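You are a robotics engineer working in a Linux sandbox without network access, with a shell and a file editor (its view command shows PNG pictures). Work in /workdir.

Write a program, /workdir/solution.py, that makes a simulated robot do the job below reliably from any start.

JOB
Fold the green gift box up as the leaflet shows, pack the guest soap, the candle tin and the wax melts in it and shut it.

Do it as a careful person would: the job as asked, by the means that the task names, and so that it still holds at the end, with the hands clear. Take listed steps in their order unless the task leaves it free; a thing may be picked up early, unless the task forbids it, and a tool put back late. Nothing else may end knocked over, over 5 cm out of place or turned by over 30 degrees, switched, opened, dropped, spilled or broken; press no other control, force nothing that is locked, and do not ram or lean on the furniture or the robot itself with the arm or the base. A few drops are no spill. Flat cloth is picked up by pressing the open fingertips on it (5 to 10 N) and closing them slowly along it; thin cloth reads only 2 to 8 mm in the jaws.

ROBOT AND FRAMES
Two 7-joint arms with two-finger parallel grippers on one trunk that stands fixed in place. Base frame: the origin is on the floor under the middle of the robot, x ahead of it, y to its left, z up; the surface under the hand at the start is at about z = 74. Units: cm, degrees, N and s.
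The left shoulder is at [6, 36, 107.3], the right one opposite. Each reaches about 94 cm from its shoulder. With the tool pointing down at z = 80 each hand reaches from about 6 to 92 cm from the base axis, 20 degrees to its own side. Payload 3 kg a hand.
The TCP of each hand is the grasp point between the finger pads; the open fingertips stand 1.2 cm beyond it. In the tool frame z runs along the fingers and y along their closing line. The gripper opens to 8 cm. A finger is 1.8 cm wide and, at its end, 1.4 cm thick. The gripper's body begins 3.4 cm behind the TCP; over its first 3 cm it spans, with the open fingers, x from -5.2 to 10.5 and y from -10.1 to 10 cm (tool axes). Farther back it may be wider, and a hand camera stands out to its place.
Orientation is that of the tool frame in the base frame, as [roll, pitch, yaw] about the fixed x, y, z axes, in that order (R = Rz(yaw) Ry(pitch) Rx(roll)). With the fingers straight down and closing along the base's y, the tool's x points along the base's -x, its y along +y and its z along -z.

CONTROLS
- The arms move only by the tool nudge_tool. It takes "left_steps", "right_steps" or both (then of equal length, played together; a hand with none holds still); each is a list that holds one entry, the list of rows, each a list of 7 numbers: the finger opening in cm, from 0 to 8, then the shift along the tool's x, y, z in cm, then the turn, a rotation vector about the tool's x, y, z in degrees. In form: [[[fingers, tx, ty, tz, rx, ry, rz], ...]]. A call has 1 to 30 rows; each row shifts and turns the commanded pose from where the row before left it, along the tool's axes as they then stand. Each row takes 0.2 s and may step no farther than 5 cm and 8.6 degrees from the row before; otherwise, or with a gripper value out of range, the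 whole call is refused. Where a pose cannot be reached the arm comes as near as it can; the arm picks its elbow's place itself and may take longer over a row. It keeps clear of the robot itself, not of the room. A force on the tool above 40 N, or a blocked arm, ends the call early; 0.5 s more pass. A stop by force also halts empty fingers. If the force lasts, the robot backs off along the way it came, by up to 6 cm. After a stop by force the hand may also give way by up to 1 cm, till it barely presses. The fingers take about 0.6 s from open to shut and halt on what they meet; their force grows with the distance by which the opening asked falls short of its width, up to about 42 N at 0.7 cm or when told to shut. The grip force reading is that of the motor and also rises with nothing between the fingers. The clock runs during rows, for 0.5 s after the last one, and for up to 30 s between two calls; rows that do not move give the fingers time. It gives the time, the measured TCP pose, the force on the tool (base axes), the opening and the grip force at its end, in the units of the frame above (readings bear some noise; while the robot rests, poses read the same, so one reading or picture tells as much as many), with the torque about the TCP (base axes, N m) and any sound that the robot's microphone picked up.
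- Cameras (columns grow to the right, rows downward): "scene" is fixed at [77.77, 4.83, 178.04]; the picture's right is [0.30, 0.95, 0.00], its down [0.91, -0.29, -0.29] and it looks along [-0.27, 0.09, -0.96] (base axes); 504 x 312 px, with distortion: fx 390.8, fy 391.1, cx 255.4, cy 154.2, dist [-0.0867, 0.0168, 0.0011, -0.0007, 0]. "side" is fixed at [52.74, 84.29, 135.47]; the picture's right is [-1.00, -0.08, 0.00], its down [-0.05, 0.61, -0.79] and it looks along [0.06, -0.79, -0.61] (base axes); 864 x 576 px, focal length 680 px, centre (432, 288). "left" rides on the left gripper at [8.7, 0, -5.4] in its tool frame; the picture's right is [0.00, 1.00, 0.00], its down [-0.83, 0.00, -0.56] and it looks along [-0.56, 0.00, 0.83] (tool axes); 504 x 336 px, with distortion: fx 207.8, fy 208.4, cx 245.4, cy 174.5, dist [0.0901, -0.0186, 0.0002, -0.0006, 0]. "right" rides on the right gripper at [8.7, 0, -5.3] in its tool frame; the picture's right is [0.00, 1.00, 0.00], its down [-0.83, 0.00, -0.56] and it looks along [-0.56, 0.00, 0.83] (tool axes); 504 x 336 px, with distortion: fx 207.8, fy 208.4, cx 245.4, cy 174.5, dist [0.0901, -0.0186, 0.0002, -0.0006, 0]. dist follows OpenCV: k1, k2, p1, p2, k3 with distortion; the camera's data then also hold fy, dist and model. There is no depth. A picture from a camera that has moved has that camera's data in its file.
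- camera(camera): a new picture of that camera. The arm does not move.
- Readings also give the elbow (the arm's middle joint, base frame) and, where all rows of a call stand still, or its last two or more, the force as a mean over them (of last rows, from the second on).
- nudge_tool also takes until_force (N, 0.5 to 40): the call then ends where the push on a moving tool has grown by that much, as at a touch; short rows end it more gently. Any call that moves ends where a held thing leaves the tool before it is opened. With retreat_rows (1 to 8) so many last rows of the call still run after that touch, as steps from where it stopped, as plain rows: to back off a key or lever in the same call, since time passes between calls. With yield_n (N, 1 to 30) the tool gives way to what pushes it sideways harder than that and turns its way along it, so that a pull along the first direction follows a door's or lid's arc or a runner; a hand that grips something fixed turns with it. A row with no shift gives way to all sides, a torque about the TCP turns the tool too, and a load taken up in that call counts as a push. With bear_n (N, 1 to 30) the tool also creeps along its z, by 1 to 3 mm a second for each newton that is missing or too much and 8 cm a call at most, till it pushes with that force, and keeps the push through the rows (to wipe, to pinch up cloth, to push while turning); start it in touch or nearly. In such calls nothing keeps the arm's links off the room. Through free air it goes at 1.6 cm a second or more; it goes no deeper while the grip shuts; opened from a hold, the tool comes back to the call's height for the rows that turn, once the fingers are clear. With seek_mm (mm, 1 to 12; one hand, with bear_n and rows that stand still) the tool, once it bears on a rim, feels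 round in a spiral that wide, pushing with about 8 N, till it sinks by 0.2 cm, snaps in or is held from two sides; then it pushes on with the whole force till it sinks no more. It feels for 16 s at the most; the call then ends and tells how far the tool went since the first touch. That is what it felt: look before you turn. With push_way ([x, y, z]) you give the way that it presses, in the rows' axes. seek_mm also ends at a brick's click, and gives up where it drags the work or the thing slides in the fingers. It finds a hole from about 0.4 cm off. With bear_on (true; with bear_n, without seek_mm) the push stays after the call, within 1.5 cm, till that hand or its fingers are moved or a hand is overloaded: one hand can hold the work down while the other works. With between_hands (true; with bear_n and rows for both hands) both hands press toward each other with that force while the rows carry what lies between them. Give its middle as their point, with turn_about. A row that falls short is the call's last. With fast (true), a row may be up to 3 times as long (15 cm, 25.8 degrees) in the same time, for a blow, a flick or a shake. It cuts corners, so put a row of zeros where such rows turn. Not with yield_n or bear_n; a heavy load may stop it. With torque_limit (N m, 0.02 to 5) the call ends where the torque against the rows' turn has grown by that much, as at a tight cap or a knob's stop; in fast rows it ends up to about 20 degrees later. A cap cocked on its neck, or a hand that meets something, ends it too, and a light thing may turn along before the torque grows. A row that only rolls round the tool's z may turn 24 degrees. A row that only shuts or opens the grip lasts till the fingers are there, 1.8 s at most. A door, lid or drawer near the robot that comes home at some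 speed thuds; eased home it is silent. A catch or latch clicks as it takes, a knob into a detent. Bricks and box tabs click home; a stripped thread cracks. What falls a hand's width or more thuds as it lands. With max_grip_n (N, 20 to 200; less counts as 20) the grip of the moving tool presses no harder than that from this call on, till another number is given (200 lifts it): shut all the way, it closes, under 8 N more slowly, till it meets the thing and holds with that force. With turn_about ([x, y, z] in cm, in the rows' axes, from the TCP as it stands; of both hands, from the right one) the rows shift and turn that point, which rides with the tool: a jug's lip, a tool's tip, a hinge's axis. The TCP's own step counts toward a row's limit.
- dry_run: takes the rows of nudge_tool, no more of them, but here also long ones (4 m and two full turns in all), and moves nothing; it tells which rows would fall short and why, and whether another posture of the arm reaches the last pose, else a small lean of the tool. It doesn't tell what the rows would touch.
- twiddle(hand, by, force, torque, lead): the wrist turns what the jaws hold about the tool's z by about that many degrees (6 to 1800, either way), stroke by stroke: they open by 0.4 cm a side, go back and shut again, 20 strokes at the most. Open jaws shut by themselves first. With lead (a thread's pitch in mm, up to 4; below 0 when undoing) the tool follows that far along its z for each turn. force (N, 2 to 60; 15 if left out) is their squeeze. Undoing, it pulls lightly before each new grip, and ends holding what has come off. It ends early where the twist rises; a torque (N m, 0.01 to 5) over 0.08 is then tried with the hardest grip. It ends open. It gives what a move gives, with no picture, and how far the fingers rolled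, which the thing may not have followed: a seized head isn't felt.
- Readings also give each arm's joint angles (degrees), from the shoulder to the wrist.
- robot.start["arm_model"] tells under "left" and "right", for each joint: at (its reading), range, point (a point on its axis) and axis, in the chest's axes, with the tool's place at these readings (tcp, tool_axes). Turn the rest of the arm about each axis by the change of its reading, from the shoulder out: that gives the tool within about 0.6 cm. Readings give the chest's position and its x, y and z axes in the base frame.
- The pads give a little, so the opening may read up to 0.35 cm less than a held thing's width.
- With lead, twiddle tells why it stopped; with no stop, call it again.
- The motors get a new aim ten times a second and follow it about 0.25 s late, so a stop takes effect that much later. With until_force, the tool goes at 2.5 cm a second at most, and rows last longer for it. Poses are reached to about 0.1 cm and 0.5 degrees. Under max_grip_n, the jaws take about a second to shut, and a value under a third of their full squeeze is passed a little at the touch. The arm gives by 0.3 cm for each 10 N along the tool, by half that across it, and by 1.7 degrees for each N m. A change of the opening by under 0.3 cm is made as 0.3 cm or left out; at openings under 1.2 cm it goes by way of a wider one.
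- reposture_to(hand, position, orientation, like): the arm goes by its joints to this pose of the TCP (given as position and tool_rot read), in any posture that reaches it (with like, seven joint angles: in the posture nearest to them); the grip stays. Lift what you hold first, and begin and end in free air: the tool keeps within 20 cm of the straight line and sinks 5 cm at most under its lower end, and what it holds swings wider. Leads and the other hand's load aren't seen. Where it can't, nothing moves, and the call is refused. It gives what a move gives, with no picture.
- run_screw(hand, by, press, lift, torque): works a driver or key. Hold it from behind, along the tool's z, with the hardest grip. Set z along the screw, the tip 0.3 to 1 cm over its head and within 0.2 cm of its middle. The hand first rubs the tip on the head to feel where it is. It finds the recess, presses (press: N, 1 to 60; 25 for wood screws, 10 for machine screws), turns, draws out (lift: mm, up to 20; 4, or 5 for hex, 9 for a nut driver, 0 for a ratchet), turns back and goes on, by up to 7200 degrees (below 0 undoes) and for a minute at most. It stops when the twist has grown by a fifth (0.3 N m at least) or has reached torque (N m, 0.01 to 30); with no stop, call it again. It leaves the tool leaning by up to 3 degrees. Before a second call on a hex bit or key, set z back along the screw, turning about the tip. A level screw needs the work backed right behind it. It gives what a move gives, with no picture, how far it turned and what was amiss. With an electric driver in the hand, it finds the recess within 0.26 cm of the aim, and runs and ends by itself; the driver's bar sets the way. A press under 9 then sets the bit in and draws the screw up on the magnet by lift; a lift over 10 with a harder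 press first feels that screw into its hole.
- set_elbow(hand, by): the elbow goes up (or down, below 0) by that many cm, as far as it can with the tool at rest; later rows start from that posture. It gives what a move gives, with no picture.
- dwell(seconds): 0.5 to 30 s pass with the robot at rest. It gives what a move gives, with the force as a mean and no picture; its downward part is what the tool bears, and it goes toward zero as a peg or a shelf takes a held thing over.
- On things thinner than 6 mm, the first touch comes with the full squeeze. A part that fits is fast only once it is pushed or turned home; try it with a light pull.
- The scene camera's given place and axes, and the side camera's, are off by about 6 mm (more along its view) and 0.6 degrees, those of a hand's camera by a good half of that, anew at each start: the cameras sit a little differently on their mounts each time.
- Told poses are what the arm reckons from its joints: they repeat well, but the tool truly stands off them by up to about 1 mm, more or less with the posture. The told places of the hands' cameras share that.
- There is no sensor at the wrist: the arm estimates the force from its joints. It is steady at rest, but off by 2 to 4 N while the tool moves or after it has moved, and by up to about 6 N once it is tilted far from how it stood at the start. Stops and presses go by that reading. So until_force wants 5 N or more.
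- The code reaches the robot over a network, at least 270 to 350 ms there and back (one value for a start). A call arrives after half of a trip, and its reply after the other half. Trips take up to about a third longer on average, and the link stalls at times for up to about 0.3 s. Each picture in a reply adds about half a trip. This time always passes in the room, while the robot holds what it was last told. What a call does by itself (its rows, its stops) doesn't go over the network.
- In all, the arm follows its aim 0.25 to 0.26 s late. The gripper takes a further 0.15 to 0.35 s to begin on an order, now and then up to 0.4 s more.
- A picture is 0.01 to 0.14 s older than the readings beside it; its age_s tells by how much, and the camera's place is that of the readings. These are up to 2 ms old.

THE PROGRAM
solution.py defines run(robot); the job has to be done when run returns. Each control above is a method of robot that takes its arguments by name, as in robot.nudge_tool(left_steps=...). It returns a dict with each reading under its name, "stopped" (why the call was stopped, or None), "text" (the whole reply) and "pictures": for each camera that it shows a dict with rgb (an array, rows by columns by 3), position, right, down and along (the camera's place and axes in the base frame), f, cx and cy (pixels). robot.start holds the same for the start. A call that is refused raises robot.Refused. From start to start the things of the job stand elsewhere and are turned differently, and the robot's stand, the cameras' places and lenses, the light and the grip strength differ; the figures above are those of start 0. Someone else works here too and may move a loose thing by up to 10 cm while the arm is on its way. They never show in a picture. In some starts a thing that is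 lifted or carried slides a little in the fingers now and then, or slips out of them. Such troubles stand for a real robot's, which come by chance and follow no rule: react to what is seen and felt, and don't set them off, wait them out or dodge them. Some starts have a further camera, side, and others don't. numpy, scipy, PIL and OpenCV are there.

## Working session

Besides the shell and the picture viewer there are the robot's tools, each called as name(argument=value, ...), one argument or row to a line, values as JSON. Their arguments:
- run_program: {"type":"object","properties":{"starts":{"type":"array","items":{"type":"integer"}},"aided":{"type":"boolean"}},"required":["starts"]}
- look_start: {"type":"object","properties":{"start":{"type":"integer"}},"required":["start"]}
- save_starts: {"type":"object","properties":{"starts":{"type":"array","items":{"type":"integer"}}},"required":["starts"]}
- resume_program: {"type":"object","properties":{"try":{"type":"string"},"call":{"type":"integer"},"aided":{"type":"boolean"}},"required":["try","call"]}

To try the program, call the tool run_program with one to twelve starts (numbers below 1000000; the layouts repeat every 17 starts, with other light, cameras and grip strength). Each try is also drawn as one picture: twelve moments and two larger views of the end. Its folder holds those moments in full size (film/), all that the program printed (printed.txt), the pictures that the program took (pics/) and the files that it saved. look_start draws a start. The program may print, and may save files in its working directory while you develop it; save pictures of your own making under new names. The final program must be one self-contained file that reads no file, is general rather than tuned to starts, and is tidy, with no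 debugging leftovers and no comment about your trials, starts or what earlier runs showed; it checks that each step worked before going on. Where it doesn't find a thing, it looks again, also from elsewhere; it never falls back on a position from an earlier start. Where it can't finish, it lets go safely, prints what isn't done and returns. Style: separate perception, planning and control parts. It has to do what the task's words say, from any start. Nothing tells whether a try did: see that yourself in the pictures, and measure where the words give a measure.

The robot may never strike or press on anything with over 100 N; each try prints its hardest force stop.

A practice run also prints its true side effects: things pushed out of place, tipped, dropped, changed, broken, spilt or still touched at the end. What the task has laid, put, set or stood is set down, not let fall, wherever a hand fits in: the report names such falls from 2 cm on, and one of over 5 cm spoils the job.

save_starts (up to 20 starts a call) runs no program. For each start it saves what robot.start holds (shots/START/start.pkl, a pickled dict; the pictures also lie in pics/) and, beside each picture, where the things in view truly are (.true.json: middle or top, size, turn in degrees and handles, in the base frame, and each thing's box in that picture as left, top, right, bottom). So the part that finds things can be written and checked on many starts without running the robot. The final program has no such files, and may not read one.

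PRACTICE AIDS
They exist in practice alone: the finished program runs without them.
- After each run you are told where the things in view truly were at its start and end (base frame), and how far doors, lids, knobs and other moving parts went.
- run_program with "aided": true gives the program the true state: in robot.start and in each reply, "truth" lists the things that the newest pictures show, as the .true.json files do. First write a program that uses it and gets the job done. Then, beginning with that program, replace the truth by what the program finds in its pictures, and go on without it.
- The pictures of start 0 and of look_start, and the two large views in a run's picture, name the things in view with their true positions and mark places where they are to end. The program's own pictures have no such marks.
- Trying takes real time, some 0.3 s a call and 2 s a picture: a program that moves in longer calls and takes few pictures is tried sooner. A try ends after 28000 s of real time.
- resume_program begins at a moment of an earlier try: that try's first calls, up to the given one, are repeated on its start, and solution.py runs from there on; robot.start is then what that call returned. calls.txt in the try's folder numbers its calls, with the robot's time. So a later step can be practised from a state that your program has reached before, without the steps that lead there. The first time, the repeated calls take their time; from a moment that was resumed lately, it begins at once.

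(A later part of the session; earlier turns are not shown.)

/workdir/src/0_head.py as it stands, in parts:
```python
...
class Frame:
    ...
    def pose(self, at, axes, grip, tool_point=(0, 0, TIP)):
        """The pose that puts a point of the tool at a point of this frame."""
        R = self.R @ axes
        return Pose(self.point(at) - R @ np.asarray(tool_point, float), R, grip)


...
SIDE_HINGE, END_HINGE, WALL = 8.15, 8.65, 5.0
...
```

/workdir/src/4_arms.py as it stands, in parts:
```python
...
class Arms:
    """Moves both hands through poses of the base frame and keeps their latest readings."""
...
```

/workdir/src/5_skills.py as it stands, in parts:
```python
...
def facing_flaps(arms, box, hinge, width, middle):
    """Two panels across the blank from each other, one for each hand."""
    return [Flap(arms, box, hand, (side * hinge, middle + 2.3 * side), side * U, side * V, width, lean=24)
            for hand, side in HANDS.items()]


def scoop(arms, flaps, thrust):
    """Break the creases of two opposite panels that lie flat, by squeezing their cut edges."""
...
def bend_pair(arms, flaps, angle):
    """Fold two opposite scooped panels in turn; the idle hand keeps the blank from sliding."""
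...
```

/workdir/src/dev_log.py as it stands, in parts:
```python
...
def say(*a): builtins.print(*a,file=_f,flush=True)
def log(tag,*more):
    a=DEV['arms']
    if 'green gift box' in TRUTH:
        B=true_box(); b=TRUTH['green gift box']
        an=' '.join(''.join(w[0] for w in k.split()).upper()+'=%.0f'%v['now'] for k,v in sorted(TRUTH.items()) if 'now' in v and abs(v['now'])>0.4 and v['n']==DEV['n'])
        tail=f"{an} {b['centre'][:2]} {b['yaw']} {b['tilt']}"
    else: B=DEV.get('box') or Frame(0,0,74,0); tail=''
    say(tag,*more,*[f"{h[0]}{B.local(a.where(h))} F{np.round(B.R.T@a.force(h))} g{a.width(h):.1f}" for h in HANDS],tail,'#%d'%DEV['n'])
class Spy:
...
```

```bash
cd /workdir && ls && cat build.sh last.sh && cat src/0_head.py src/4_arms.py
```

```text
__pycache__
build.sh
dev
geo0.py
grid.py
last.sh
ortho.py
pics
runs
shots
solution.py
src
start0
v
cat src/0_head.py src/4_arms.py src/5_skills.py src/dev_log.py src/${1:-dev_run}.py > solution.py; python3 -m py_compile solution.py
d=$(ls -d runs/* | tail -${1:-1} | head -1); echo $d; sed -E 's/ (LBE|LFE|RBE|RFE)=(8[5-9]|9[0-5])//g; s/\. /,/g; s/  +/ /g; s/\[ /[/g; s/\.\]/]/g' $d/log.txt | cut -c1-230
"""Fold the green gift box, pack the soap, the tin and the wax melts in it and shut it.

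Lengths are in cm, angles in degrees, forces in N. The box's frame has its origin on the table under
the middle of the floor panel, u across the blank (away from the robot), v toward the lid, z up.
"""
import math
import re
from collections import namedtuple

import cv2
import numpy as np
from scipy.spatial.transform import Rotation

# ---------------------------------------------------------------------------------------------
# Geometry
# ---------------------------------------------------------------------------------------------

U, V, UP = np.eye(3)
DOWN = -UP
HANDS = {'left': 1, 'right': -1}  # the side of the box, along v, on which each hand works
TIP = 1.2                         # fingertips beyond the TCP
HALF_FINGER = 0.9                 # half a finger's width
OPEN = 8.0

Pose = namedtuple('Pose', 'p R grip')


def sin(deg):
    return math.sin(math.radians(deg))


def cos(deg):
    return math.cos(math.radians(deg))


def unit(v):
    v = np.asarray(v, float)
    return v / np.linalg.norm(v)


def turn(axis, deg):
    return Rotation.from_rotvec(unit(axis) * math.radians(deg)).as_matrix()


def tool_axes(z, x):
    """Orientation with the fingers along z and the camera toward x."""
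    z = unit(z)
    x = unit(np.asarray(x, float) - z * np.dot(x, z))
    return np.stack([x, np.cross(z, x), z], axis=1)


def lengthwise(lean=0.0):
    """Jaws closing along v, camera toward the robot, fingers leaning toward +v."""
    return tool_axes([0, sin(lean), -cos(lean)], -U)


def crosswise(hand, lean=0.0):
    """Jaws closing along u, wrist and camera leaning out to the hand's own side."""
    side = HANDS[hand]
    return tool_axes([0, -side * sin(lean), -cos(lean)], side * V)


def shifted(pose, by):
    return pose._replace(p=pose.p + by)


class Frame:
    """A level frame on the table."""

    def __init__(self, x, y, z, yaw):
        self.origin = np.array([x, y, z], float)
        self.yaw = float(yaw)
        self.R = turn(UP, yaw)

    def point(self, local):
        return self.origin + np.asarray(local, float) @ self.R.T

    def way(self, local):
        return np.asarray(local, float) @ self.R.T

    def local(self, point):
        return (np.asarray(point, float) - self.origin) @ self.R

    def pose(self, at, axes, grip, tool_point=(0, 0, TIP)):
        """The pose that puts a point of the tool at a point of this frame."""
        R = self.R @ axes
        return Pose(self.point(at) - R @ np.asarray(tool_point, float), R, grip)


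# The blank, as hinge lines and panel widths.
CARD = 0.3
SIDE_HINGE, END_HINGE, WALL = 8.15, 8.65, 5.0
EAR_HINGE = 8.33
WALL_TOP, INNER_WALL = 0.66, 4.79
LID, FLAP = 16.31, 4.14
FLAP_HINGE = END_HINGE + WALL + LID
WING_HINGE, WING, WING_MIDDLE = 7.71, 4.19, 23.3


# ---------------------------------------------------------------------------------------------
# Control: the arms
# ---------------------------------------------------------------------------------------------

class Setback(Exception):
    """A step did not go as planned; the job looks again and repeats it."""


class Linkage:
    """One arm's joints, to tell how far it gives under a load."""

    STIFFNESS = np.array([1550, 1550, 1550, 1550, 500, 300, 50.0])  # N m / rad

    def __init__(self, start, hand):
        model = start['arm_model'][hand]
        chest, axes = np.array(start['chest position']), np.array(start['chest axes'])
        self.zero = np.array(model['at'])
        self.points = np.array(model['point']) @ axes + chest
        self.axes = np.array([unit(a) for a in np.array(model['axis']) @ axes])
        self.tcp = np.array(model['tcp']) @ axes + chest

    def give(self, joints, wrench):
        """Shift (cm) and turn (rad) of the TCP under a force and a torque (N m)."""
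        R, t, points, axes = np.eye(3), np.zeros(3), [], []
        for point, axis, angle in zip(self.points, self.axes, np.array(joints) - self.zero):
            points.append(R @ point + t)
            axes.append(R @ axis)
            joint = turn(axis, angle)
            t = t + R @ (point - joint @ point)
            R = R @ joint
        jacobian = np.vstack([np.cross(axes, R @ self.tcp + t - points).T / 100, np.transpose(axes)])
        motion = jacobian @ (jacobian.T @ wrench / self.STIFFNESS)
        return 100 * motion[:3], motion[3:]


class Arms:
    """Moves both hands through poses of the base frame and keeps their latest readings."""

    MAX_ROWS = 30

    def __init__(self, robot):
        self.robot = robot
        self.readings = robot.start
        self.linkage = {hand: Linkage(robot.start, hand) for hand in HANDS}
        self.aim = {hand: self.pose(hand) for hand in HANDS}
        self.clicks = 0

    def pose(self, hand):
        R = Rotation.from_euler('xyz', self.readings[hand + '_tool_rot'], degrees=True).as_matrix()
        return Pose(np.array(self.readings[hand + '_position']), R, min(OPEN, max(0.0, self.width(hand))))

    def where(self, hand, tool_point=(0, 0, TIP)):
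        pose = self.pose(hand)
        return pose.p + pose.R @ np.asarray(tool_point, float)

    def force(self, hand):
        return np.array(self.readings[hand + '_contact_force'])

    def width(self, hand):
        return self.readings[hand + '_grip_width']

    def squeeze(self, hand):
        return self.readings[hand + '_grip_force']

    def loaded(self, hand, pose, loads):
        """The aim that brings the tool to a pose while it bears the loads, as (tool point, force)."""
        wrench = sum(np.r_[force, np.cross(pose.R @ np.asarray(point) / 100, force)] for point, force in loads)
        shift, twist = self.linkage[hand].give(self.readings[hand + '_joint angles'], wrench)
        return Pose(pose.p - shift, Rotation.from_rotvec(-twist).as_matrix() @ pose.R, pose.grip)

    def move(self, ways, step=4.0, swing=7.5, **options):
        """Take each hand through its poses, at most step cm and swing degrees a row."""
        paths = {hand: self._path(self.aim[hand], way, step, swing) for hand, way in ways.items()}
        rows = max(len(path) for path in paths.values())
        paths = {hand: path + path[-1:] * (rows - len(path)) for hand, path in paths.items()}
        for first in range(0, rows, self.MAX_ROWS):
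            stop = self._nudge({hand: path[first:first + self.MAX_ROWS] for hand, path in paths.items()}, options)
            if not stop:
                continue
            if 'left the tool' in stop:
                row = first + int(re.search(r'row (\d+)', stop).group(1)) - 1
                return self.move({hand: path[min(row, rows - 1):] for hand, path in paths.items()}, **options)
            if 'until_force' in options and 'as was asked' in stop:
                return True
            raise Setback(stop)
        return False

    def settle(self):
        """Bring hands that stand off their aim onto it."""
        ways = {}
        for hand, aim in self.aim.items():
            pose = self.pose(hand)
            off = Rotation.from_matrix(pose.R @ aim.R.T).magnitude()
            if np.linalg.norm(pose.p - aim.p) > 0.15 and np.linalg.norm(self.force(hand)) < 5 or off > 0.012 and np.linalg.norm(self.force(hand)) < 5:
                ways[hand] = [aim]
                self._adopt(hand)
        if ways:
            self.move(ways)

    def reach(self, ways, **options):
        self.move(ways, **options)
        self.settle()

    def lift(self, by, *hands):
        self.move({hand: [shifted(self.aim[hand], by * UP)] for hand in hands})

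    def grip(self, hand, opening, **options):
        self.move({hand: [self.aim[hand]._replace(grip=opening)] * 4}, **options)

    def bear(self, hand, force, grip=None, keep=False):
        """Press straight down with a force; with keep, go on pressing while the other hand works."""
        aim = self.aim[hand] if grip is None else self.aim[hand]._replace(grip=grip)
        options = {'bear_on': True} if keep else {}
        self.move({hand: [aim] * 6}, bear_n=force, push_way=(aim.R.T @ DOWN).tolist(), **options)

    def touch(self, hand, depth=2.5):
        """Go down until the fingers meet something; tells whether they did."""
        return self.move({hand: [shifted(self.aim[hand], depth * DOWN)]}, step=0.25, until_force=5)

    def picture(self, camera):
        return self.robot.camera(camera=camera)['pictures'][camera]

    def _adopt(self, hand):
        self.aim[hand] = self.pose(hand)._replace(grip=self.aim[hand].grip)

    @staticmethod
    def _path(start, way, step, swing):
        path = []
        for goal in way:
            twist = Rotation.from_matrix(start.R.T @ goal.R).as_rotvec()
            rows = max(1, math.ceil(np.linalg.norm(goal.p - start.p) / step),
                       math.ceil(math.degrees(np.linalg.norm(twist)) / swing))
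            for part in np.arange(1, rows + 1) / rows:
                R = start.R @ Rotation.from_rotvec(twist * part).as_matrix()
                path.append(Pose(start.p + (goal.p - start.p) * part, R, goal.grip))
            start = goal
        return path

    def _nudge(self, paths, options):
        steps = {}
        for hand, path in paths.items():
            rows = []
            for pose in path:
                last = self.aim[hand]
                twist = Rotation.from_matrix(last.R.T @ pose.R).as_rotvec(degrees=True)
                rows.append([float(pose.grip), *(last.R.T @ (pose.p - last.p)).tolist(), *twist.tolist()])
                self.aim[hand] = pose
            steps[hand + '_steps'] = [rows]
        self.readings = self.robot.nudge_tool(**steps, **options)
        self.clicks += str(self.readings.get('heard', '')).count('click')
        stop = self.readings['stopped']
        if stop or 'bear_n' in options:
            for hand in paths:
                self._adopt(hand)
        return stop
```

```bash
cd /workdir && cat src/5_skills.py src/dev_log.py src/dev_run.py
```

```text
# ---------------------------------------------------------------------------------------------
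# Control: folding
# ---------------------------------------------------------------------------------------------

class Flap:
    """A panel on the rim of the blank, with the hand that folds it by its outer finger."""

    def __init__(self, arms, box, hand, hinge, outward, camera, width, lean=0.0, gain=1.0):
        self.arms, self.hand, self.width, self.lean, self.gain = arms, hand, width, lean, gain
        self.hinge = box.point([*hinge, 0])
        self.outward, self.camera = box.way(outward), box.way(camera)
        self.outer = np.sign(np.cross(DOWN, self.camera) @ self.outward)
        self.corner = HALF_FINGER if lean else 0.0
        self.straddle = width + 1.2

    def pad(self, grip):
        """The lower edge of the outer finger's pad, in the tool frame."""
        return np.array([self.corner, self.outer * grip / 2, TIP])

    def pose(self, out, up, roll=0.0, grip=OPEN, inward=0.0, down=0.0, hold=0.0):
        """The aim for the pad's edge, measured from the hinge, as it pushes inward and down and
        the inner finger holds the blank down."""
        R = turn(np.cross(self.outward, UP), roll) @ tool_axes(
            DOWN * cos(self.lean) - self.camera * sin(self.lean), self.camera)
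        pad = self.pad(grip)
        inner = [self.corner, -self.outer * (grip / 2 + 1.15), TIP]
        finger_give = inward / 60 if grip < OPEN else 0.0
        at = self.hinge + self.outward * (out - finger_give) + UP * up
        loads = [(pad, self.outward * inward + UP * down), (inner, UP * hold)]
        return self.arms.loaded(self.hand, Pose(at - R @ pad, R, grip), loads)

    def thrust(self, angle):
        """The force that the hand bears along the panel."""
        angle *= self.gain
        return self.arms.force(self.hand) @ (self.outward * cos(angle) + UP * sin(angle))

    def scooped(self, angle, thrust):
        """The pad wedged against the panel's cut edge, carrying it up by friction."""
        angle *= self.gain
        slant = angle - math.degrees(math.asin(min(1.9 * angle, 25) / self.width / thrust))
        up = 0.18 + self.width * sin(angle) - CARD / 2 * cos(angle)
        roll = math.degrees(math.asin((up - 0.33) / 9.15))
        out = self.width * cos(angle) + CARD / 2 * sin(angle)
        return self.pose(out, up, roll, OPEN, thrust * cos(slant), thrust * sin(slant), 5)

    def bent(self, angle, pushing=True, clear=0.0):
        """The pad pushing the panel, once it stands off the table, to an angle."""
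        moment = np.interp(angle, [20, 60, 138, 143], [24, 18, 18, 55]) if pushing else 0.0
        if angle <= 90:
            out = self.width * cos(angle) + CARD / 2 * sin(angle) + clear
            up = CARD / 2 + self.width * sin(angle) - CARD / 2 * cos(angle) - 0.9
            roll = np.interp(angle, [25, 70], [-3, 0])
            return self.pose(out, up, roll, self.straddle, moment / self.width / sin(angle), 2 * pushing)
        reach = self.width - 0.9
        out = reach * cos(angle) + CARD / 2 * sin(angle)
        up = CARD / 2 + reach * sin(angle) - CARD / 2 * cos(angle)
        return self.pose(out, up, 0, self.straddle, moment / reach * sin(angle), -moment / reach * cos(angle))


def facing_flaps(arms, box, hinge, width, middle):
    """Two panels across the blank from each other, one for each hand."""
    return [Flap(arms, box, hand, (side * hinge, middle + 2.3 * side), side * U, side * V, width, lean=24)
            for hand, side in HANDS.items()]


def scoop(arms, flaps, thrust):
    """Break the creases of two opposite panels that lie flat, by squeezing their cut edges."""

    def both(way, **options):
        arms.move({flap.hand: way(flap) for flap in flaps}, **options)

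    both(lambda f: [f.pose(f.width + 0.85, 9, -4), f.pose(f.width + 0.85, 3, -4)])
    arms.settle()
    both(lambda f: [f.pose(f.width + 0.85, 0.8, -4)], step=1)
    both(lambda f: [f.pose(f.width + 0.85, -0.1, -4, down=3)], step=0.3)
    for flap in flaps:
        flap.hinge[2] += np.clip(arms.where(flap.hand, flap.pad(OPEN))[2] - 0.05 - flap.hinge[2], -0.2, 0.3)
    log('table', [f.hinge[2] for f in flaps])  #D
    both(lambda f: [f.pose(f.width + 0.85, 0.03, -4, down=4), f.pose(f.width, 0.03, -4, down=4),
                    f.pose(f.width, 0.03, -4, inward=8, down=4)], step=0.3)
    both(lambda f: [f.pose(f.width, 0.03, -1.7, OPEN, 8, 3, 3), f.pose(f.width, 0.03, -1.7, OPEN, thrust, 2, 6)],
         step=0.3, swing=1)
    asked = thrust + np.clip(thrust - np.mean([f.thrust(0) for f in flaps]), -4, 8)
    both(lambda f: [f.pose(f.width, 0.03, -1.7, OPEN, asked, 2, 6)])
    log('squeezed %.1f' % asked)  #D
    for start in (0, 11, 22, 33):
        both(lambda f: [f.scooped(angle, asked) for angle in np.linspace(start, start + 11, 6)[1:]])
        felt = np.mean([f.thrust(start + 11) for f in flaps])
        log('scoop %d %.1f %.1f' % (start + 11, asked, felt))  #D
        asked = np.clip(asked + 0.7 * (thrust - felt - start / 10), thrust - 8, thrust + 9)
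    both(lambda f: [f.pose(f.width + 0.85, f.width * sin(44 * f.gain), 12), f.pose(f.width + 0.85, 8)], step=0.8)
    log('scooped')  #D


def straddle(arms, flaps):
    """Put each hand's outer finger against the cut edge of its scooped panel."""
    arms.reach({f.hand: [f.pose(f.width + 1, up, 0, f.straddle) for up in (9, 3)] for f in flaps})
    arms.move({f.hand: [f.bent(18, False, clear=1), f.bent(18, False)] for f in flaps}, step=0.7)


def bend(arms, flap, angle):
    """Fold a straddled panel over to an angle, and come back with it."""
    arms.move({flap.hand: [flap.bent(a) for a in [*np.arange(18, angle - 2, 5), angle]]}, step=1)
    log('bent')  #D
    if angle > 140:
        wanted = flap.bent(angle, pushing=False)
        short = np.clip(arms.pose(flap.hand).p[2] - wanted.p[2], 0, 0.4)
        arms.move({flap.hand: [shifted(arms.aim[flap.hand], 1.3 * short * DOWN)] * 2}, step=0.2)
        log('short %.2f' % short)  #D
    arms.move({flap.hand: [flap.bent(a, False) for a in [*np.arange(angle, 92, -8), 90]]}, step=1)


def bend_pair(arms, flaps, angle):
    """Fold two opposite scooped panels in turn; the idle hand keeps the blank from sliding."""
    first, second = flaps
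    straddle(arms, flaps)
    bend(arms, first, angle)
    arms.move({first.hand: [first.pose(CARD / 2, first.width - 3.6, 0, first.straddle)]}, step=0.7)
    log('stop')  #D
    bend(arms, second, angle)
    arms.move({f.hand: [f.pose(3, f.width - 1.5, 0, f.straddle), f.pose(3, 10, 0, f.straddle)] for f in flaps}, step=1)
    log('released')  #D


def hold_down(arms, box, hand, v, force):
    """Pin the blank to the table with the open fingers."""
    arms.reach({hand: [box.pose((0, v, z), lengthwise(), OPEN) for z in (10, 2.3)]})
    if not arms.touch(hand, 3):
        raise Setback('the %s hand did not meet the blank' % hand)
    arms.bear(hand, force, keep=True)


def fold_ear(arms, box, hand, side):
    """Swing an ear round into the box and squeeze it against its side wall."""
    end, wide = HANDS[hand], 6.5

    def pad(inward, beyond, grip=wide, z=3.5):
        at = (side * (SIDE_HINGE - inward + grip / 2), end * (EAR_HINGE + beyond), z + 0.34)
        return box.pose(at, crosswise(hand, 22), grip, (-HALF_FINGER, 0, TIP))

    def swung(angle, reach=4.4):
        lag = np.interp(angle, [60, 110], [1.3, 0])
        return pad(reach * sin(angle) - CARD / 2 * cos(angle) - lag, reach * cos(angle) + CARD / 2 * sin(angle))

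    arms.reach({hand: [pad(-4.6, 4.2, z=9), pad(-4.6, 4.2, z=6.2)]})
    arms.move({hand: [pad(-4.6, 4.2)] + [swung(a) for a in range(10, 121, 10)] + [pad(3.3, -4)]}, step=1)
    arms.move({hand: [pad(1.05, -4, 1.2)] * 4}, step=0.4)
    log('ear squeezed')  #D
    arms.move({hand: [pad(3.6, -4)] * 3 + [swung(a) for a in (120, 100, 80, 65)]}, step=1)
    arms.lift(6, hand)


def raise_front(arms, box):
    """With the floor pinned, lift the front panels by their scooped end to crease the front wall."""

    def outer_pad(v, z, lean):
        return box.pose((0, v, z), lengthwise(lean), 6.0, (0, -3, TIP))

    hold_down(arms, box, 'left', 9, 20)
    arms.reach({'right': [outer_pad(-20, 9, 14), outer_pad(-20, 2.5, 14)]})
    arms.move({'right': [outer_pad(*w) for w in (
        (-20, 0.6, 14), (-18.3, 0.6, 14), (-17.3, 1.4, 18), (-16, 2.8, 22), (-14.5, 4.3, 22),
        (-13, 5.5, 22), (-11, 6.8, 22), (-8.7, 7.5, 22))]}, step=0.5)
    log('front up')  #D
    arms.move({'right': [outer_pad(-15, 7.5, 22), outer_pad(-18, 12, 12)]}, step=1)
    arms.lift(10, 'left')


def press_back_ears(arms, box):
    """Pin the box by the tops of its back ears, which also draws both sides upright."""

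    def tips(z, grip):
        return box.pose((0, 8.6, z), crosswise('left', 12), grip)

    arms.reach({'left': [tips(11, OPEN), tips(6.8, OPEN)]})
    arms.move({'left': [tips(5.5, OPEN), tips(5.2, 7.5), tips(4.9, 7.0)]}, step=0.3)
    arms.bear('left', 15, keep=True)
    log('ears pressed')  #D
    arms.bear('left', 15, grip=6.5, keep=True)
    log('ears pressed')  #D


def front_jaws(box, z, grip, v=-8.3):
    """The right hand's jaws astride the finished front wall."""
    return box.pose((0, v, z), lengthwise(), grip)


def roll_front(arms, box):
    """Push the front wall up and roll the inner wall over the ears and down behind it."""

    def inner_pad(v, z, lean, grip=5.3):
        return box.pose((0, v, z), lengthwise(lean), grip, (0, grip / 2, TIP))

    arms.reach({'right': [inner_pad(-17, 12, 12), inner_pad(-17.5, 7.2, 12)]})
    arms.move({'right': [inner_pad(v, z, 12) for v, z in ((-10, 7.5), (-8, 7.6), (-6.6, 7.2), (-6.2, 6.3))]}, step=0.6)
    log('over')  #D
    way = ((-6.5, 5.7, 8, 4), (-6.6, 5, 4, 2.8), (-6.6, 4.3, 0, 2.3), (-6.3, 3.9, 0, 2.6), (-5.4, 3, 0, 3.5),
           (-5.6, 1.8, 0, 3.3), (-6.4, 1.4, 0, 2.4), (-7.2, 1.4, 0, 1.6))
    for w in way:
        arms.move({'right': [inner_pad(*w)] * 2}, step=0.4)
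        log(str(w))  #D


def click_tabs(arms, box):
    """Bear on the front wall while the jaws sweep the tabs along the floor into their slots."""
    before = arms.clicks
    for force in (24, 30, 30):
        for grip in (1.6, 0.5, 1.3):
            arms.bear('right', force, grip)
            log('tabs %d %.1f' % (force, grip))  #D
            if arms.clicks - before >= 2:
                return True
    return False


def pinch_front(arms, box):
    """Hold the box by its front wall."""
    arms.reach({'right': [front_jaws(box, 2.6, 3.0)] * 2}, step=1)
    arms.move({'right': [front_jaws(box, 1.3, 3.0)] + [front_jaws(box, 1.3, 0.0)] * 4}, step=0.7)
    log('front pinched')  #D


def lid_flap(arms, box):
    return Flap(arms, box, 'left', (0, FLAP_HINGE), V, -U, FLAP)


def crease_flap(arms, box, angle):
    flap = lid_flap(arms, box)
    straddle(arms, [flap])
    bend(arms, flap, angle)
    arms.move({'left': [flap.pose(3.4, 2.4, 0, flap.straddle)]}, step=1)
    log('flap creased')  #D


def lift_lid(arms, box, fold):
    """Lift the lid by its flap, which rests at the angle fold, to crease the back wall."""

    def jaws(rise, grip, beyond=0.0):
        def way(angle):
            return np.array([0, cos(angle), sin(angle)])
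        at = END_HINGE * V + CARD / 2 * UP + (WALL + LID) * way(rise) + (2.2 + beyond) * way(rise + fold)
        return box.pose(at, lengthwise(rise + fold - 90), grip)

    arms.reach({'left': [jaws(0, 4.0, 4), jaws(0, 4.0)]}, step=1)
    arms.grip('left', 0.0)
    log('flap pinched')  #D
    arms.move({'left': [jaws(rise, 0.0) for rise in range(4, 61, 4)]}, step=1.5)
    log('lifted')  #D
    arms.move({'left': [jaws(rise, 0.0) for rise in range(56, 23, -4)]}, step=1.5)
    arms.move({'left': [jaws(24, 4.0)] * 3 + [jaws(24, 4.0, 7)]})
    log('lid let go')  #D


def behind_lid(box, v, z):
    return box.pose((0, v, z), crosswise('left', 32), OPEN, (-HALF_FINGER, 0, TIP))


def pushing_lid(box, rise):
    """The left fingertips behind the lid while it rises with the back wall."""
    reach = np.interp(rise, [30, 90], [20, 17.5])
    return behind_lid(box, END_HINGE + reach * cos(rise), CARD / 2 + reach * sin(rise))


def raise_back(arms, box):
    """Push the lid from behind until the back wall stands, and let it spring back."""
    arms.reach({'left': [behind_lid(box, 37, 20), behind_lid(box, 37, 5)]})
    arms.move({'left': [behind_lid(box, 28.5, 3.4)]}, step=1)
    arms.move({'left': [pushing_lid(box, rise) for rise in range(10, 101, 5)]}, step=1.5)
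    log('back up')  #D
    arms.move({'left': [pushing_lid(box, rise) for rise in range(95, 29, -5)]}, step=2)
    log('back let go')  #D


def shut_lid(arms, box):
    """Swing the lid over with the left hand; the right holds the box, then tucks the flap in."""

    def front(v, z, edge):
        return box.pose((0, v, z), crosswise('right', 38), OPEN, (edge * HALF_FINGER, 0, TIP))

    def on_lid(angle, reach):
        lean = np.interp(angle, [40, 85], [32, 0])
        off = CARD / 2 + HALF_FINGER * abs(sin(90 - lean - angle))
        at = (0, END_HINGE - reach * sin(angle) + off * cos(angle),
              CARD / 2 + WALL + reach * cos(angle) + off * sin(angle))
        return box.pose(at, crosswise('left', lean), OPEN)

    arms.reach({'right': [front(-14, 13, 1), front(-8.5, 8, 1)]})
    arms.move({'right': [front(-8.5, 6.3, 1)]}, step=0.7)
    if not arms.touch('right', 1.8):
        raise Setback('the right hand did not meet the front wall')
    arms.bear('right', 16, keep=True)
    arms.move({'left': [pushing_lid(box, rise) for rise in range(30, 91, 5)]}, step=1.5)
    arms.move({'left': [on_lid(angle, 12) for angle in range(5, 36, 5)]}, step=1)
    log('lid 35')  #D
    arms.move({'left': [on_lid(40, 11), on_lid(45, 10), on_lid(50, 9)]}, step=1)
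    log('lid 50')  #D
    arms.move({'left': [on_lid(55, 8), on_lid(60, 7)]}, step=1)
    log('lid 60')  #D
    arms.reach({'right': [front(-8.8, 6.2, 1), front(-12.5, 7.4, -1)]}, step=0.7)
    arms.move({'left': [on_lid(angle, 6.5) for angle in (64, 68, 72)]}, step=0.4)
    log('lid 72')  #D
    arms.move({'right': [front(-7.4, 7.3, -1)]}, step=0.4)
    log('tucked')  #D
    arms.move({'left': [on_lid(77, 6.5)], 'right': [front(-7.6, 6.9, -1)]}, step=0.2)
    log('lid 77')  #D
    arms.move({'right': [front(-12, 7.5, -1)]}, step=1)
    log('off')  #D
    arms.move({'left': [on_lid(angle, 6.5) for angle in (82, 86, 90)]}, step=0.3)
    log('lid 90')  #D
    arms.bear('left', 12)
    log('pressed')  #D
    arms.lift(3, 'left')
    arms.lift(12, 'left', 'right')
    log('shut')  #D


def drag(arms, box, goal):
    """Slide the flat blank along the table with the left fingertips."""
    grasp = (0, 6, 0)
    arms.reach({'left': [box.pose((0, 6, z), lengthwise(), OPEN) for z in (10, 2.3)]})
    if not arms.touch('left', 3):
        raise Setback('the left hand did not meet the blank')
    arms.bear('left', 16)
    start, slip = arms.aim['left'], 1.15
    shift = (goal.point(grasp) - box.point(grasp)) * [slip, slip, 0]
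    end = Pose(start.p + shift, turn(UP, (goal.yaw - box.yaw) * slip) @ start.R, OPEN)
    arms.move({'left': [end]}, step=1.5, swing=3, bear_n=16)
    arms.lift(11, 'left')


import builtins, pickle
np.set_printoptions(precision=2, suppress=True, linewidth=200)
_f=open('log.txt','w'); TRUTH={}; DEV={'n':0,'arms':None}
def _note(r):
    t=r.get('truth')
    if t:
        for x in (t['things'] if isinstance(t,dict) else t): TRUTH[x['name'].replace('green gift box ','')]=dict(x,n=DEV['n'])
def true_box():
    b=TRUTH['green gift box']; return Frame(b['centre'][0],b['centre'][1],74,b['yaw'])
def say(*a): builtins.print(*a,file=_f,flush=True)
def log(tag,*more):
    a=DEV['arms']
    if 'green gift box' in TRUTH:
        B=true_box(); b=TRUTH['green gift box']
        an=' '.join(''.join(w[0] for w in k.split()).upper()+'=%.0f'%v['now'] for k,v in sorted(TRUTH.items()) if 'now' in v and abs(v['now'])>0.4 and v['n']==DEV['n'])
        tail=f"{an} {b['centre'][:2]} {b['yaw']} {b['tilt']}"
    else: B=DEV.get('box') or Frame(0,0,74,0); tail=''
    say(tag,*more,*[f"{h[0]}{B.local(a.where(h))} F{np.round(B.R.T@a.force(h))} g{a.width(h):.1f}" for h in HANDS],tail,'#%d'%DEV['n'])
class Spy:
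    def __init__(s,robot):
        s._r=robot; s.start=dict(robot.start); s.Refused=robot.Refused
        if 'arm_model' not in s.start: s.start.update(MODEL)
        _note(s.start)
    def __getattr__(s,name):
        def call(**k):
            r=getattr(s._r,name)(**k); DEV['n']+=1; _note(r)
            if r.get('stopped') and 'as was asked' not in r['stopped']: say('STOP',r['stopped'][:200],'#%d'%DEV['n'])
            if r.get('heard'): say('HEARD',r['heard'])
            return r
        return call
_init=Arms.__init__
def _i(s,robot): _init(s,robot); DEV['arms']=s
Arms.__init__=_i
MODEL={'arm_model': {'left': {'at': [26.3, 17.86, 4.78, 101.19, -1.69, 60.98, 31.65], 'range': [[-164.0, 164.0], [-99.0, 99.0], [-164.0, 164.0], [6.0, 174.0], [-164.0, 164.0], [-33.0, 179.0], [-209.0, 119.0]], 'point': [[6.0, 36.0, 0.0], [6.0, 36.0, 0.0], [14.69, 31.71, 30.08], [21.4, 27.62, 27.56], [53.52, 8.1, 16.16], [53.52, 8.1, 16.16], [61.02, 3.48, 5.47]], 'axis': [[0.0, 0.0, -1.0], [0.443, 0.8965, 0.0], [-0.2749, 0.1359, -0.9518], [0.5126, 0.8583, -0.0256], [-0.7446, 0.4591, 0.4846], [0.5249, 0.8511, 0.0002], [-0.0007, 0.0002, 1.0]], 'slides': [False, False, False, False, False, False, False], 'tcp': [61.02, 3.48, -4.53], 'tool_axes': [[-1.0, 0.0003, -0.0007], [0.0003, 1.0, -0.0002], [0.0007, -0.0002, -1.0]]}, 'right': {'at': [-18.23, -11.81, 0.48, 142.41, 0.11, 49.37, -17.89], 'range': [[-164.0, 164.0], [-99.0, 99.0], [-164.0, 164.0], [6.0, 174.0], [-164.0, 164.0], [-33.0, 179.0], [-209.0, 119.0]], 'point': [[6.0, -36.0, 0.0], [6.0, -36.0, 0.0], [-0.15, -33.98, 30.93], [7.55, -36.44, 32.62], [40.42, -47.0, 13.9], [40.42, -47.0, 13.9], [48.8, -49.7, 3.21]], 'axis': [[0.0, 0.0, 1.0], [0.3128, 0.9498, 0.0], [-0.1945, 0.064, 0.9788], [0.3051, 0.9523, -0.0017], [0.7228, -0.2327, -0.6507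], [0.3062, 0.952, -0.0003], [0.0006, -0.0005, -1.0]], 'slides': [False, False, False, False, False, False, False], 'tcp': [48.81, -49.71, -6.79], 'tool_axes': [[-1.0, -0.001, -0.0006], [-0.001, 1.0, -0.0005], [0.0006, -0.0005, -1.0]]}}, 'chest axes': [[1.0, 0.0, 0.0], [0.0, 1.0, 0.0], [0.0, 0.0, 1.0]], 'chest position': [0.0, -0.0, 107.32]}
def park(arms,box,left=(0,24,16),right=(0,-22,16)):
    arms.move({h:[box.pose(at,box.R.T@arms.aim[h].R,OPEN)] for h,at in (('left',left),('right',right)) if at})
def run(robot):
    robot=Spy(robot); arms=Arms(robot); B=true_box
    try:
        goal=Frame(49,6,74,3)
        for _ in range(3):
            if np.linalg.norm(B().origin-goal.origin)<1.5 and abs(B().yaw-goal.yaw)<3: break
            drag(arms,B(),goal); log('dragged')
        b=B(); arms.move({'left':[b.pose((8,30,14),crosswise('left',24),8)],'right':[b.pose((-8,-5,20),crosswise('right',24),8),b.pose((-8,17,14),crosswise('right',24),8)]})
        wings=lambda:facing_flaps(arms,B(),WING_HINGE,WING,WING_MIDDLE)
        scoop(arms,wings(),24); bend_pair(arms,wings(),120)
        sides=lambda:facing_flaps(arms,B(),SIDE_HINGE,WALL,-2)
        scoop(arms,sides(),22); bend_pair(arms,sides(),148)
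        park(arms,B(),(0,22,14),(0,-14,14))
        hold_down(arms,B(),'right',-11,15)
        for s in (-1,1): fold_ear(arms,B(),'left',s); log('ear')
        arms.lift(10,'right'); park(arms,B(),None,(0,-22,14)); hold_down(arms,B(),'left',12.5,15)
        for s in (-1,1): fold_ear(arms,B(),'right',s); log('ear')
        park(arms,B(),None,(0,-25,14)); arms.lift(10,'left'); b=B()
        scoop(arms,[lid_flap(arms,b),Flap(arms,b,'right',(0,-14.1),-V,-U,5.0,gain=1.2)],24)
        raise_front(arms,B()); log('front'); press_back_ears(arms,B()); roll_front(arms,B())
        if not click_tabs(arms,B()): return
        arms.lift(8,'left'); pinch_front(arms,B()); crease_flap(arms,B(),120)
        lift_lid(arms,B(),62); raise_back(arms,B())
        arms.grip('right',4); arms.lift(9,'right'); park(arms,B(),None,(0,-20,16))
        shut_lid(arms,B()); robot.dwell(seconds=10); log('wait')
    except Setback as e: say('SETBACK',e); log('at')
```

```bash
cd /workdir && sh last.sh; ls runs | tail -5; ls runs/064*
```

```text
runs/064_start6
dragged l[-2.05 9.42 10.46] F[-1, 0, 0] g8.0 r[-1.71 -53.97 25.29] F[1, 1,-1] g8.0 [49.6, 4.3] 1.0 0 #5
dragged l[-0.16 6.8 10.67] F[-1, 1,-0] g8.0 r[-2.11 -55.15 25.3 ] F[1, 1,-1] g8.0 [49.0, 5.5] 2.0 0 #11
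table [np.float64(74.08538291453989), np.float64(74.02129148871096)] l[8.68 24.83 0.73] F[-5,-2, 8] g7.9 r[-8.82 21.73 0.69] F[-0,-1, 5] g8.0 [49.0, 5.5] 2.0 0 #16
squeezed 26.4 l[7.7 24.83 0.59] F[21, 2,10] g8.0 r[-7.95 21.64 0.58] F[-26, -0, 4] g8.0 [49.5, 5.4] 3.0 0 #19
scoop 11 26.4 23.3 l[7.92 24.83 0.92] F[24, 3, 4] g8.0 r[-7.61 21.76 1.03] F[-23, -0, -1] g8.0 LLW=11 RLW=9 [49.7, 5.4] 4.0 0 #20
scoop 22 26.9 25.4 l[7.71 24.84 1.37] F[26, 3, 8] g8.0 r[-7.34 21.75 1.51] F[-25, -2, 3] g8.0 LLW=23 RLW=20 [49.7, 5.4] 4.0 0 #21
scoop 33 25.1 22.6 l[7.32 24.83 1.86] F[22, 3,10] g8.0 r[-7.03 21.72 1.84] F[-21, -3, 8] g8.0 LLW=33 RLW=33 [49.7, 5.4] 4.0 0 #22
scoop 44 24.6 20.7 l[6.91 24.84 2.21] F[18, 3,13] g8.0 r[-6.53 21.73 2.26] F[-18, -1, 11] g8.0 LLW=46 RLW=44 [49.7, 5.4] 4.0 0 #23
scooped l[8.85 24.78 8.47] F[-1,-0, 1] g8.0 r[-8.66 22.32 8.41] F[1, 1,-0] g8.0 LLW=19 RLW=18 [49.7, 5.3] 4.0 0 #24
bent l[3.7 24.87 3.45] F[4,1,4] g5.5 r[-8.87 21.94 0.95] F[-4, 1, 1] g5.5 LLW=20 LS=1 RLW=117 [49.3, 5.2] 4.0 0 #27
stop l[5.29 24.87 0.97] F[1,0,1] g5.4 r[-8.99 21.79 0.93] F[-2, 1,-0] g5.4 LLW=20 LS=1 RLW=86 [49.6, 5.3] 4.0 0 #29
bent l[5.09 24.97 1.02] F[3, 0,-0] g5.5 r[-3.59 21.79 3.43] F[-5, 1, 1] g5.5 LLW=118 LS=1 RLW=90 RS=0 [50.3, 5.2] 5.0 0 #30
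released l[8.35 24.75 10.3 ] F[-1,-1, 0] g5.4 r[-7.6 21.9 10.32] F[1, 2,-2] g5.4 LLW=60 LS=1 RLW=59 RS=0 [49.7, 5.3] 5.0 0 #32
table [np.float64(74.06752152146176), np.float64(74.05545005412444)] l[9.99 -0.43 0.73] F[-2, 0, 8] g8.0 r[-10.13 -3.57 0.73] F[0,1,8] g8.0 LS=1 RLW=59 RS=0 [49.7, 5.3] 5.0 0 #35
squeezed 23.7 l[9.14 -0.2 0.58] F[21, 3,13] g8.0 r[-9.01 -3.77 0.58] F[-21, -2, -1] g8.0 LS=1 RLW=59 [49.6, 5.2] 5.0 0 #38
scoop 11 23.7 21.2 l[9.01 -0.28 0.92] F[21, 2, 7] g8.0 r[-8.99 -3.84 1.16] F[-21, -2, -1] g8.0 LS=12 RLW=59 RS=8 [49.6, 5.3] 5.0 0 #39
scoop 22 24.3 23.4 l[8.83 -0.28 1.4 ] F[24, 3, 8] g8.0 r[-8.66 -3.85 1.69] F[-22, -2, 3] g8.0 LS=24 RLW=59 RS=18 [49.5, 5.3] 5.0 0 #40
STOP stopped in row 5 (left hand): the arm was blocked (hand on something outside); the commanded pose is now the measured one #41
SETBACK stopped in row 5 (left hand): the arm was blocked (hand on something outside); the commanded pose is now the measured one
at l[8.65 -0.13 1.76] F[0,-1, 4] g8.0 r[-8.39 -3.72 2.02] F[2, 1,-1] g8.0 LS=9 RLW=59 RS=7 [49.5, 5.2] 5.0 0 #41
060_start6
061_start6
062_start6
063_start6
064_start6
calls.txt
film
film.png
log.txt
pics
printed.txt
solution.py
```

```bash
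cd /workdir && tail -5 runs/064*/calls.txt | cut -c1-600; cat runs/064*/printed.txt | tail; ls runs/064*/film; grep -l "blocked" runs/*/log.txt; grep -h "blocked" runs/*/log.txt | cut -c1-160 | head -20
```

```text
37 81.2 s nudge_tool
38 82.2 s nudge_tool
39 84.0 s nudge_tool
40 86.3 s nudge_tool
41 88.3 s nudge_tool
00_0s.png
01_7s.png
02_19s.png
03_26s.png
04_32s.png
05_43s.png
06_48s.png
07_66s.png
08_71s.png
09_77s.png
10_88s.png
11_88s.png
runs/010_start6/log.txt
runs/021_start6/log.txt
runs/064_start6/log.txt
STOP stopped in row 1 (left hand): the arm was blocked (arm near the other arm); the commanded pose is now the measured one
STOP stopped in row 21 (left hand): the arm was blocked (hand on the other arm); the commanded pose is now the measured one
STOP stopped in row 4 (left hand): the arm was blocked; the commanded pose is now the measured one
STOP stopped in row 3 (right hand): the arm was blocked; the commanded pose is now the measured one
STOP stopped in row 2 (right hand): the arm was blocked (arm near the other arm); the commanded pose is now the measured one
STOP stopped in row 1 (left hand): the arm was blocked (arm near the other arm); the commanded pose is now the measured one
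STOP stopped in row 1 (left hand): the arm was blocked (arm near the other arm); the commanded pose is now the measured one
STOP stopped in row 2 (left hand): the arm was blocked (arm near the other arm); the commanded pose is now the measured one
STOP stopped in row 2 (left hand): the arm was blocked (arm near the other arm); the commanded pose is now the meas
stopped in row 2 (left hand): the arm was blocked (arm near the other arm); the commanded pose is now the measured one
STOP stopped in row 5 (left hand): the arm was blocked (hand on something outside); the commanded pose is now the measured one #41
SETBACK stopped in row 5 (left hand): the arm was blocked (hand on something outside); the commanded pose is now the measured one
```

View /workdir/runs/064_start6/film.png

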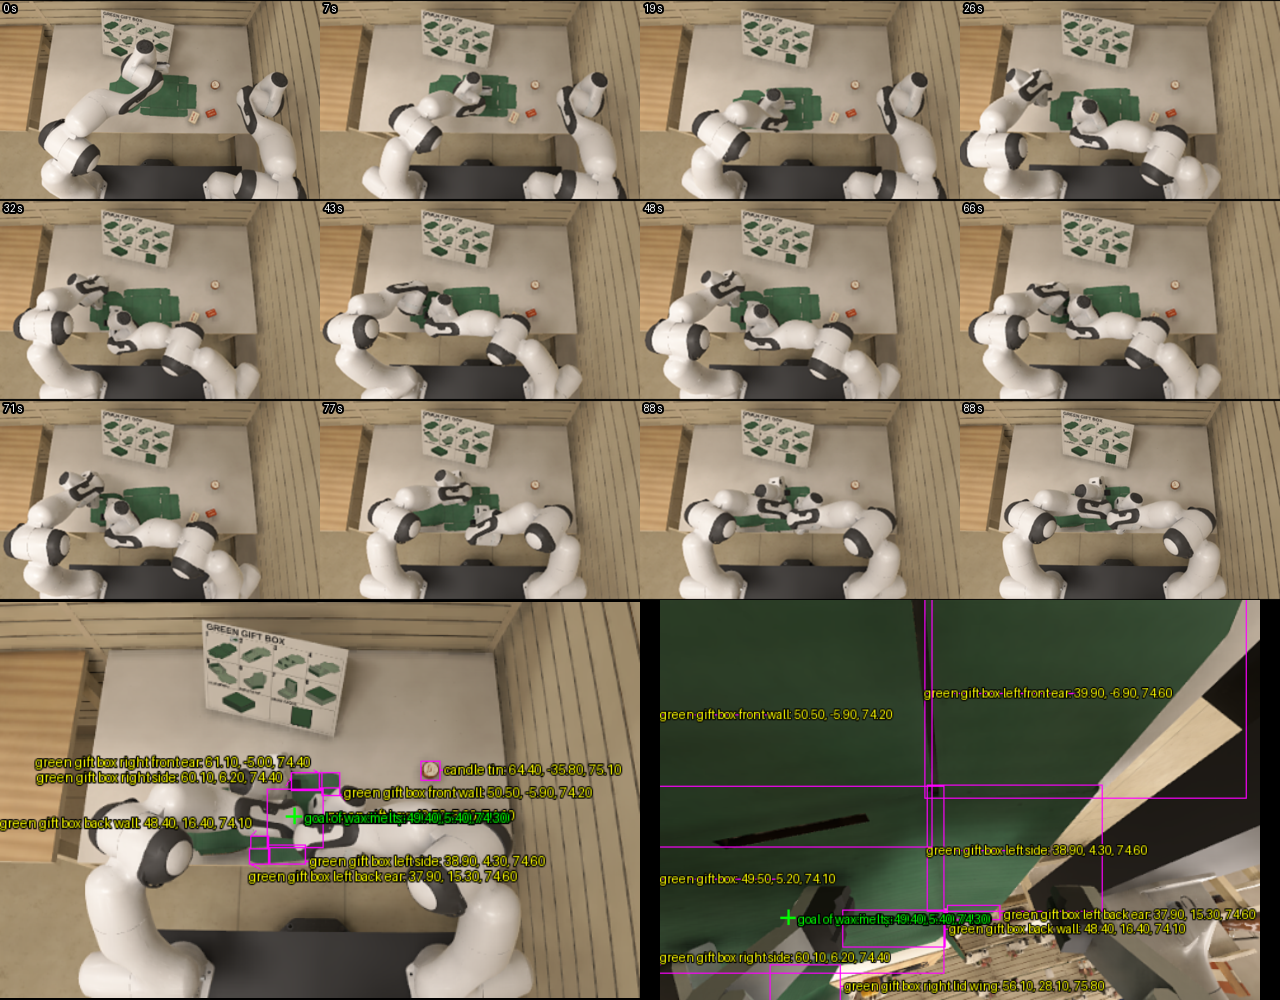

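```bash
cd /workdir && cat > src/t1.py <<'EOF'
def run(robot):
    robot=Spy(robot); arms=Arms(robot); B=true_box
    old=arms._nudge
    def nn(paths,options):
        aim={h:p[-1] for h,p in paths.items()}
        st=old(paths,options)
        say('   err',*[f"{h[0]}{B().R.T@(arms.pose(h).p-aim[h].p)} rot{Rotation.from_matrix(arms.pose(h).R@aim[h].R.T).as_rotvec(degrees=True)} T{np.array(arms.readings[h+'_torque'])}" for h in aim])
        if st: say(arms.readings['text'])
        return st
    arms._nudge=nn
    try:
        sides=lambda:facing_flaps(arms,B(),SIDE_HINGE,WALL,-2)
        scoop(arms,sides(),22); arms._nudge=old; bend_pair(arms,sides(),148)
    except Setback as e: say('SETBACK',e); log('at')
EOF
sh build.sh t1
```

```text
(no output)
```

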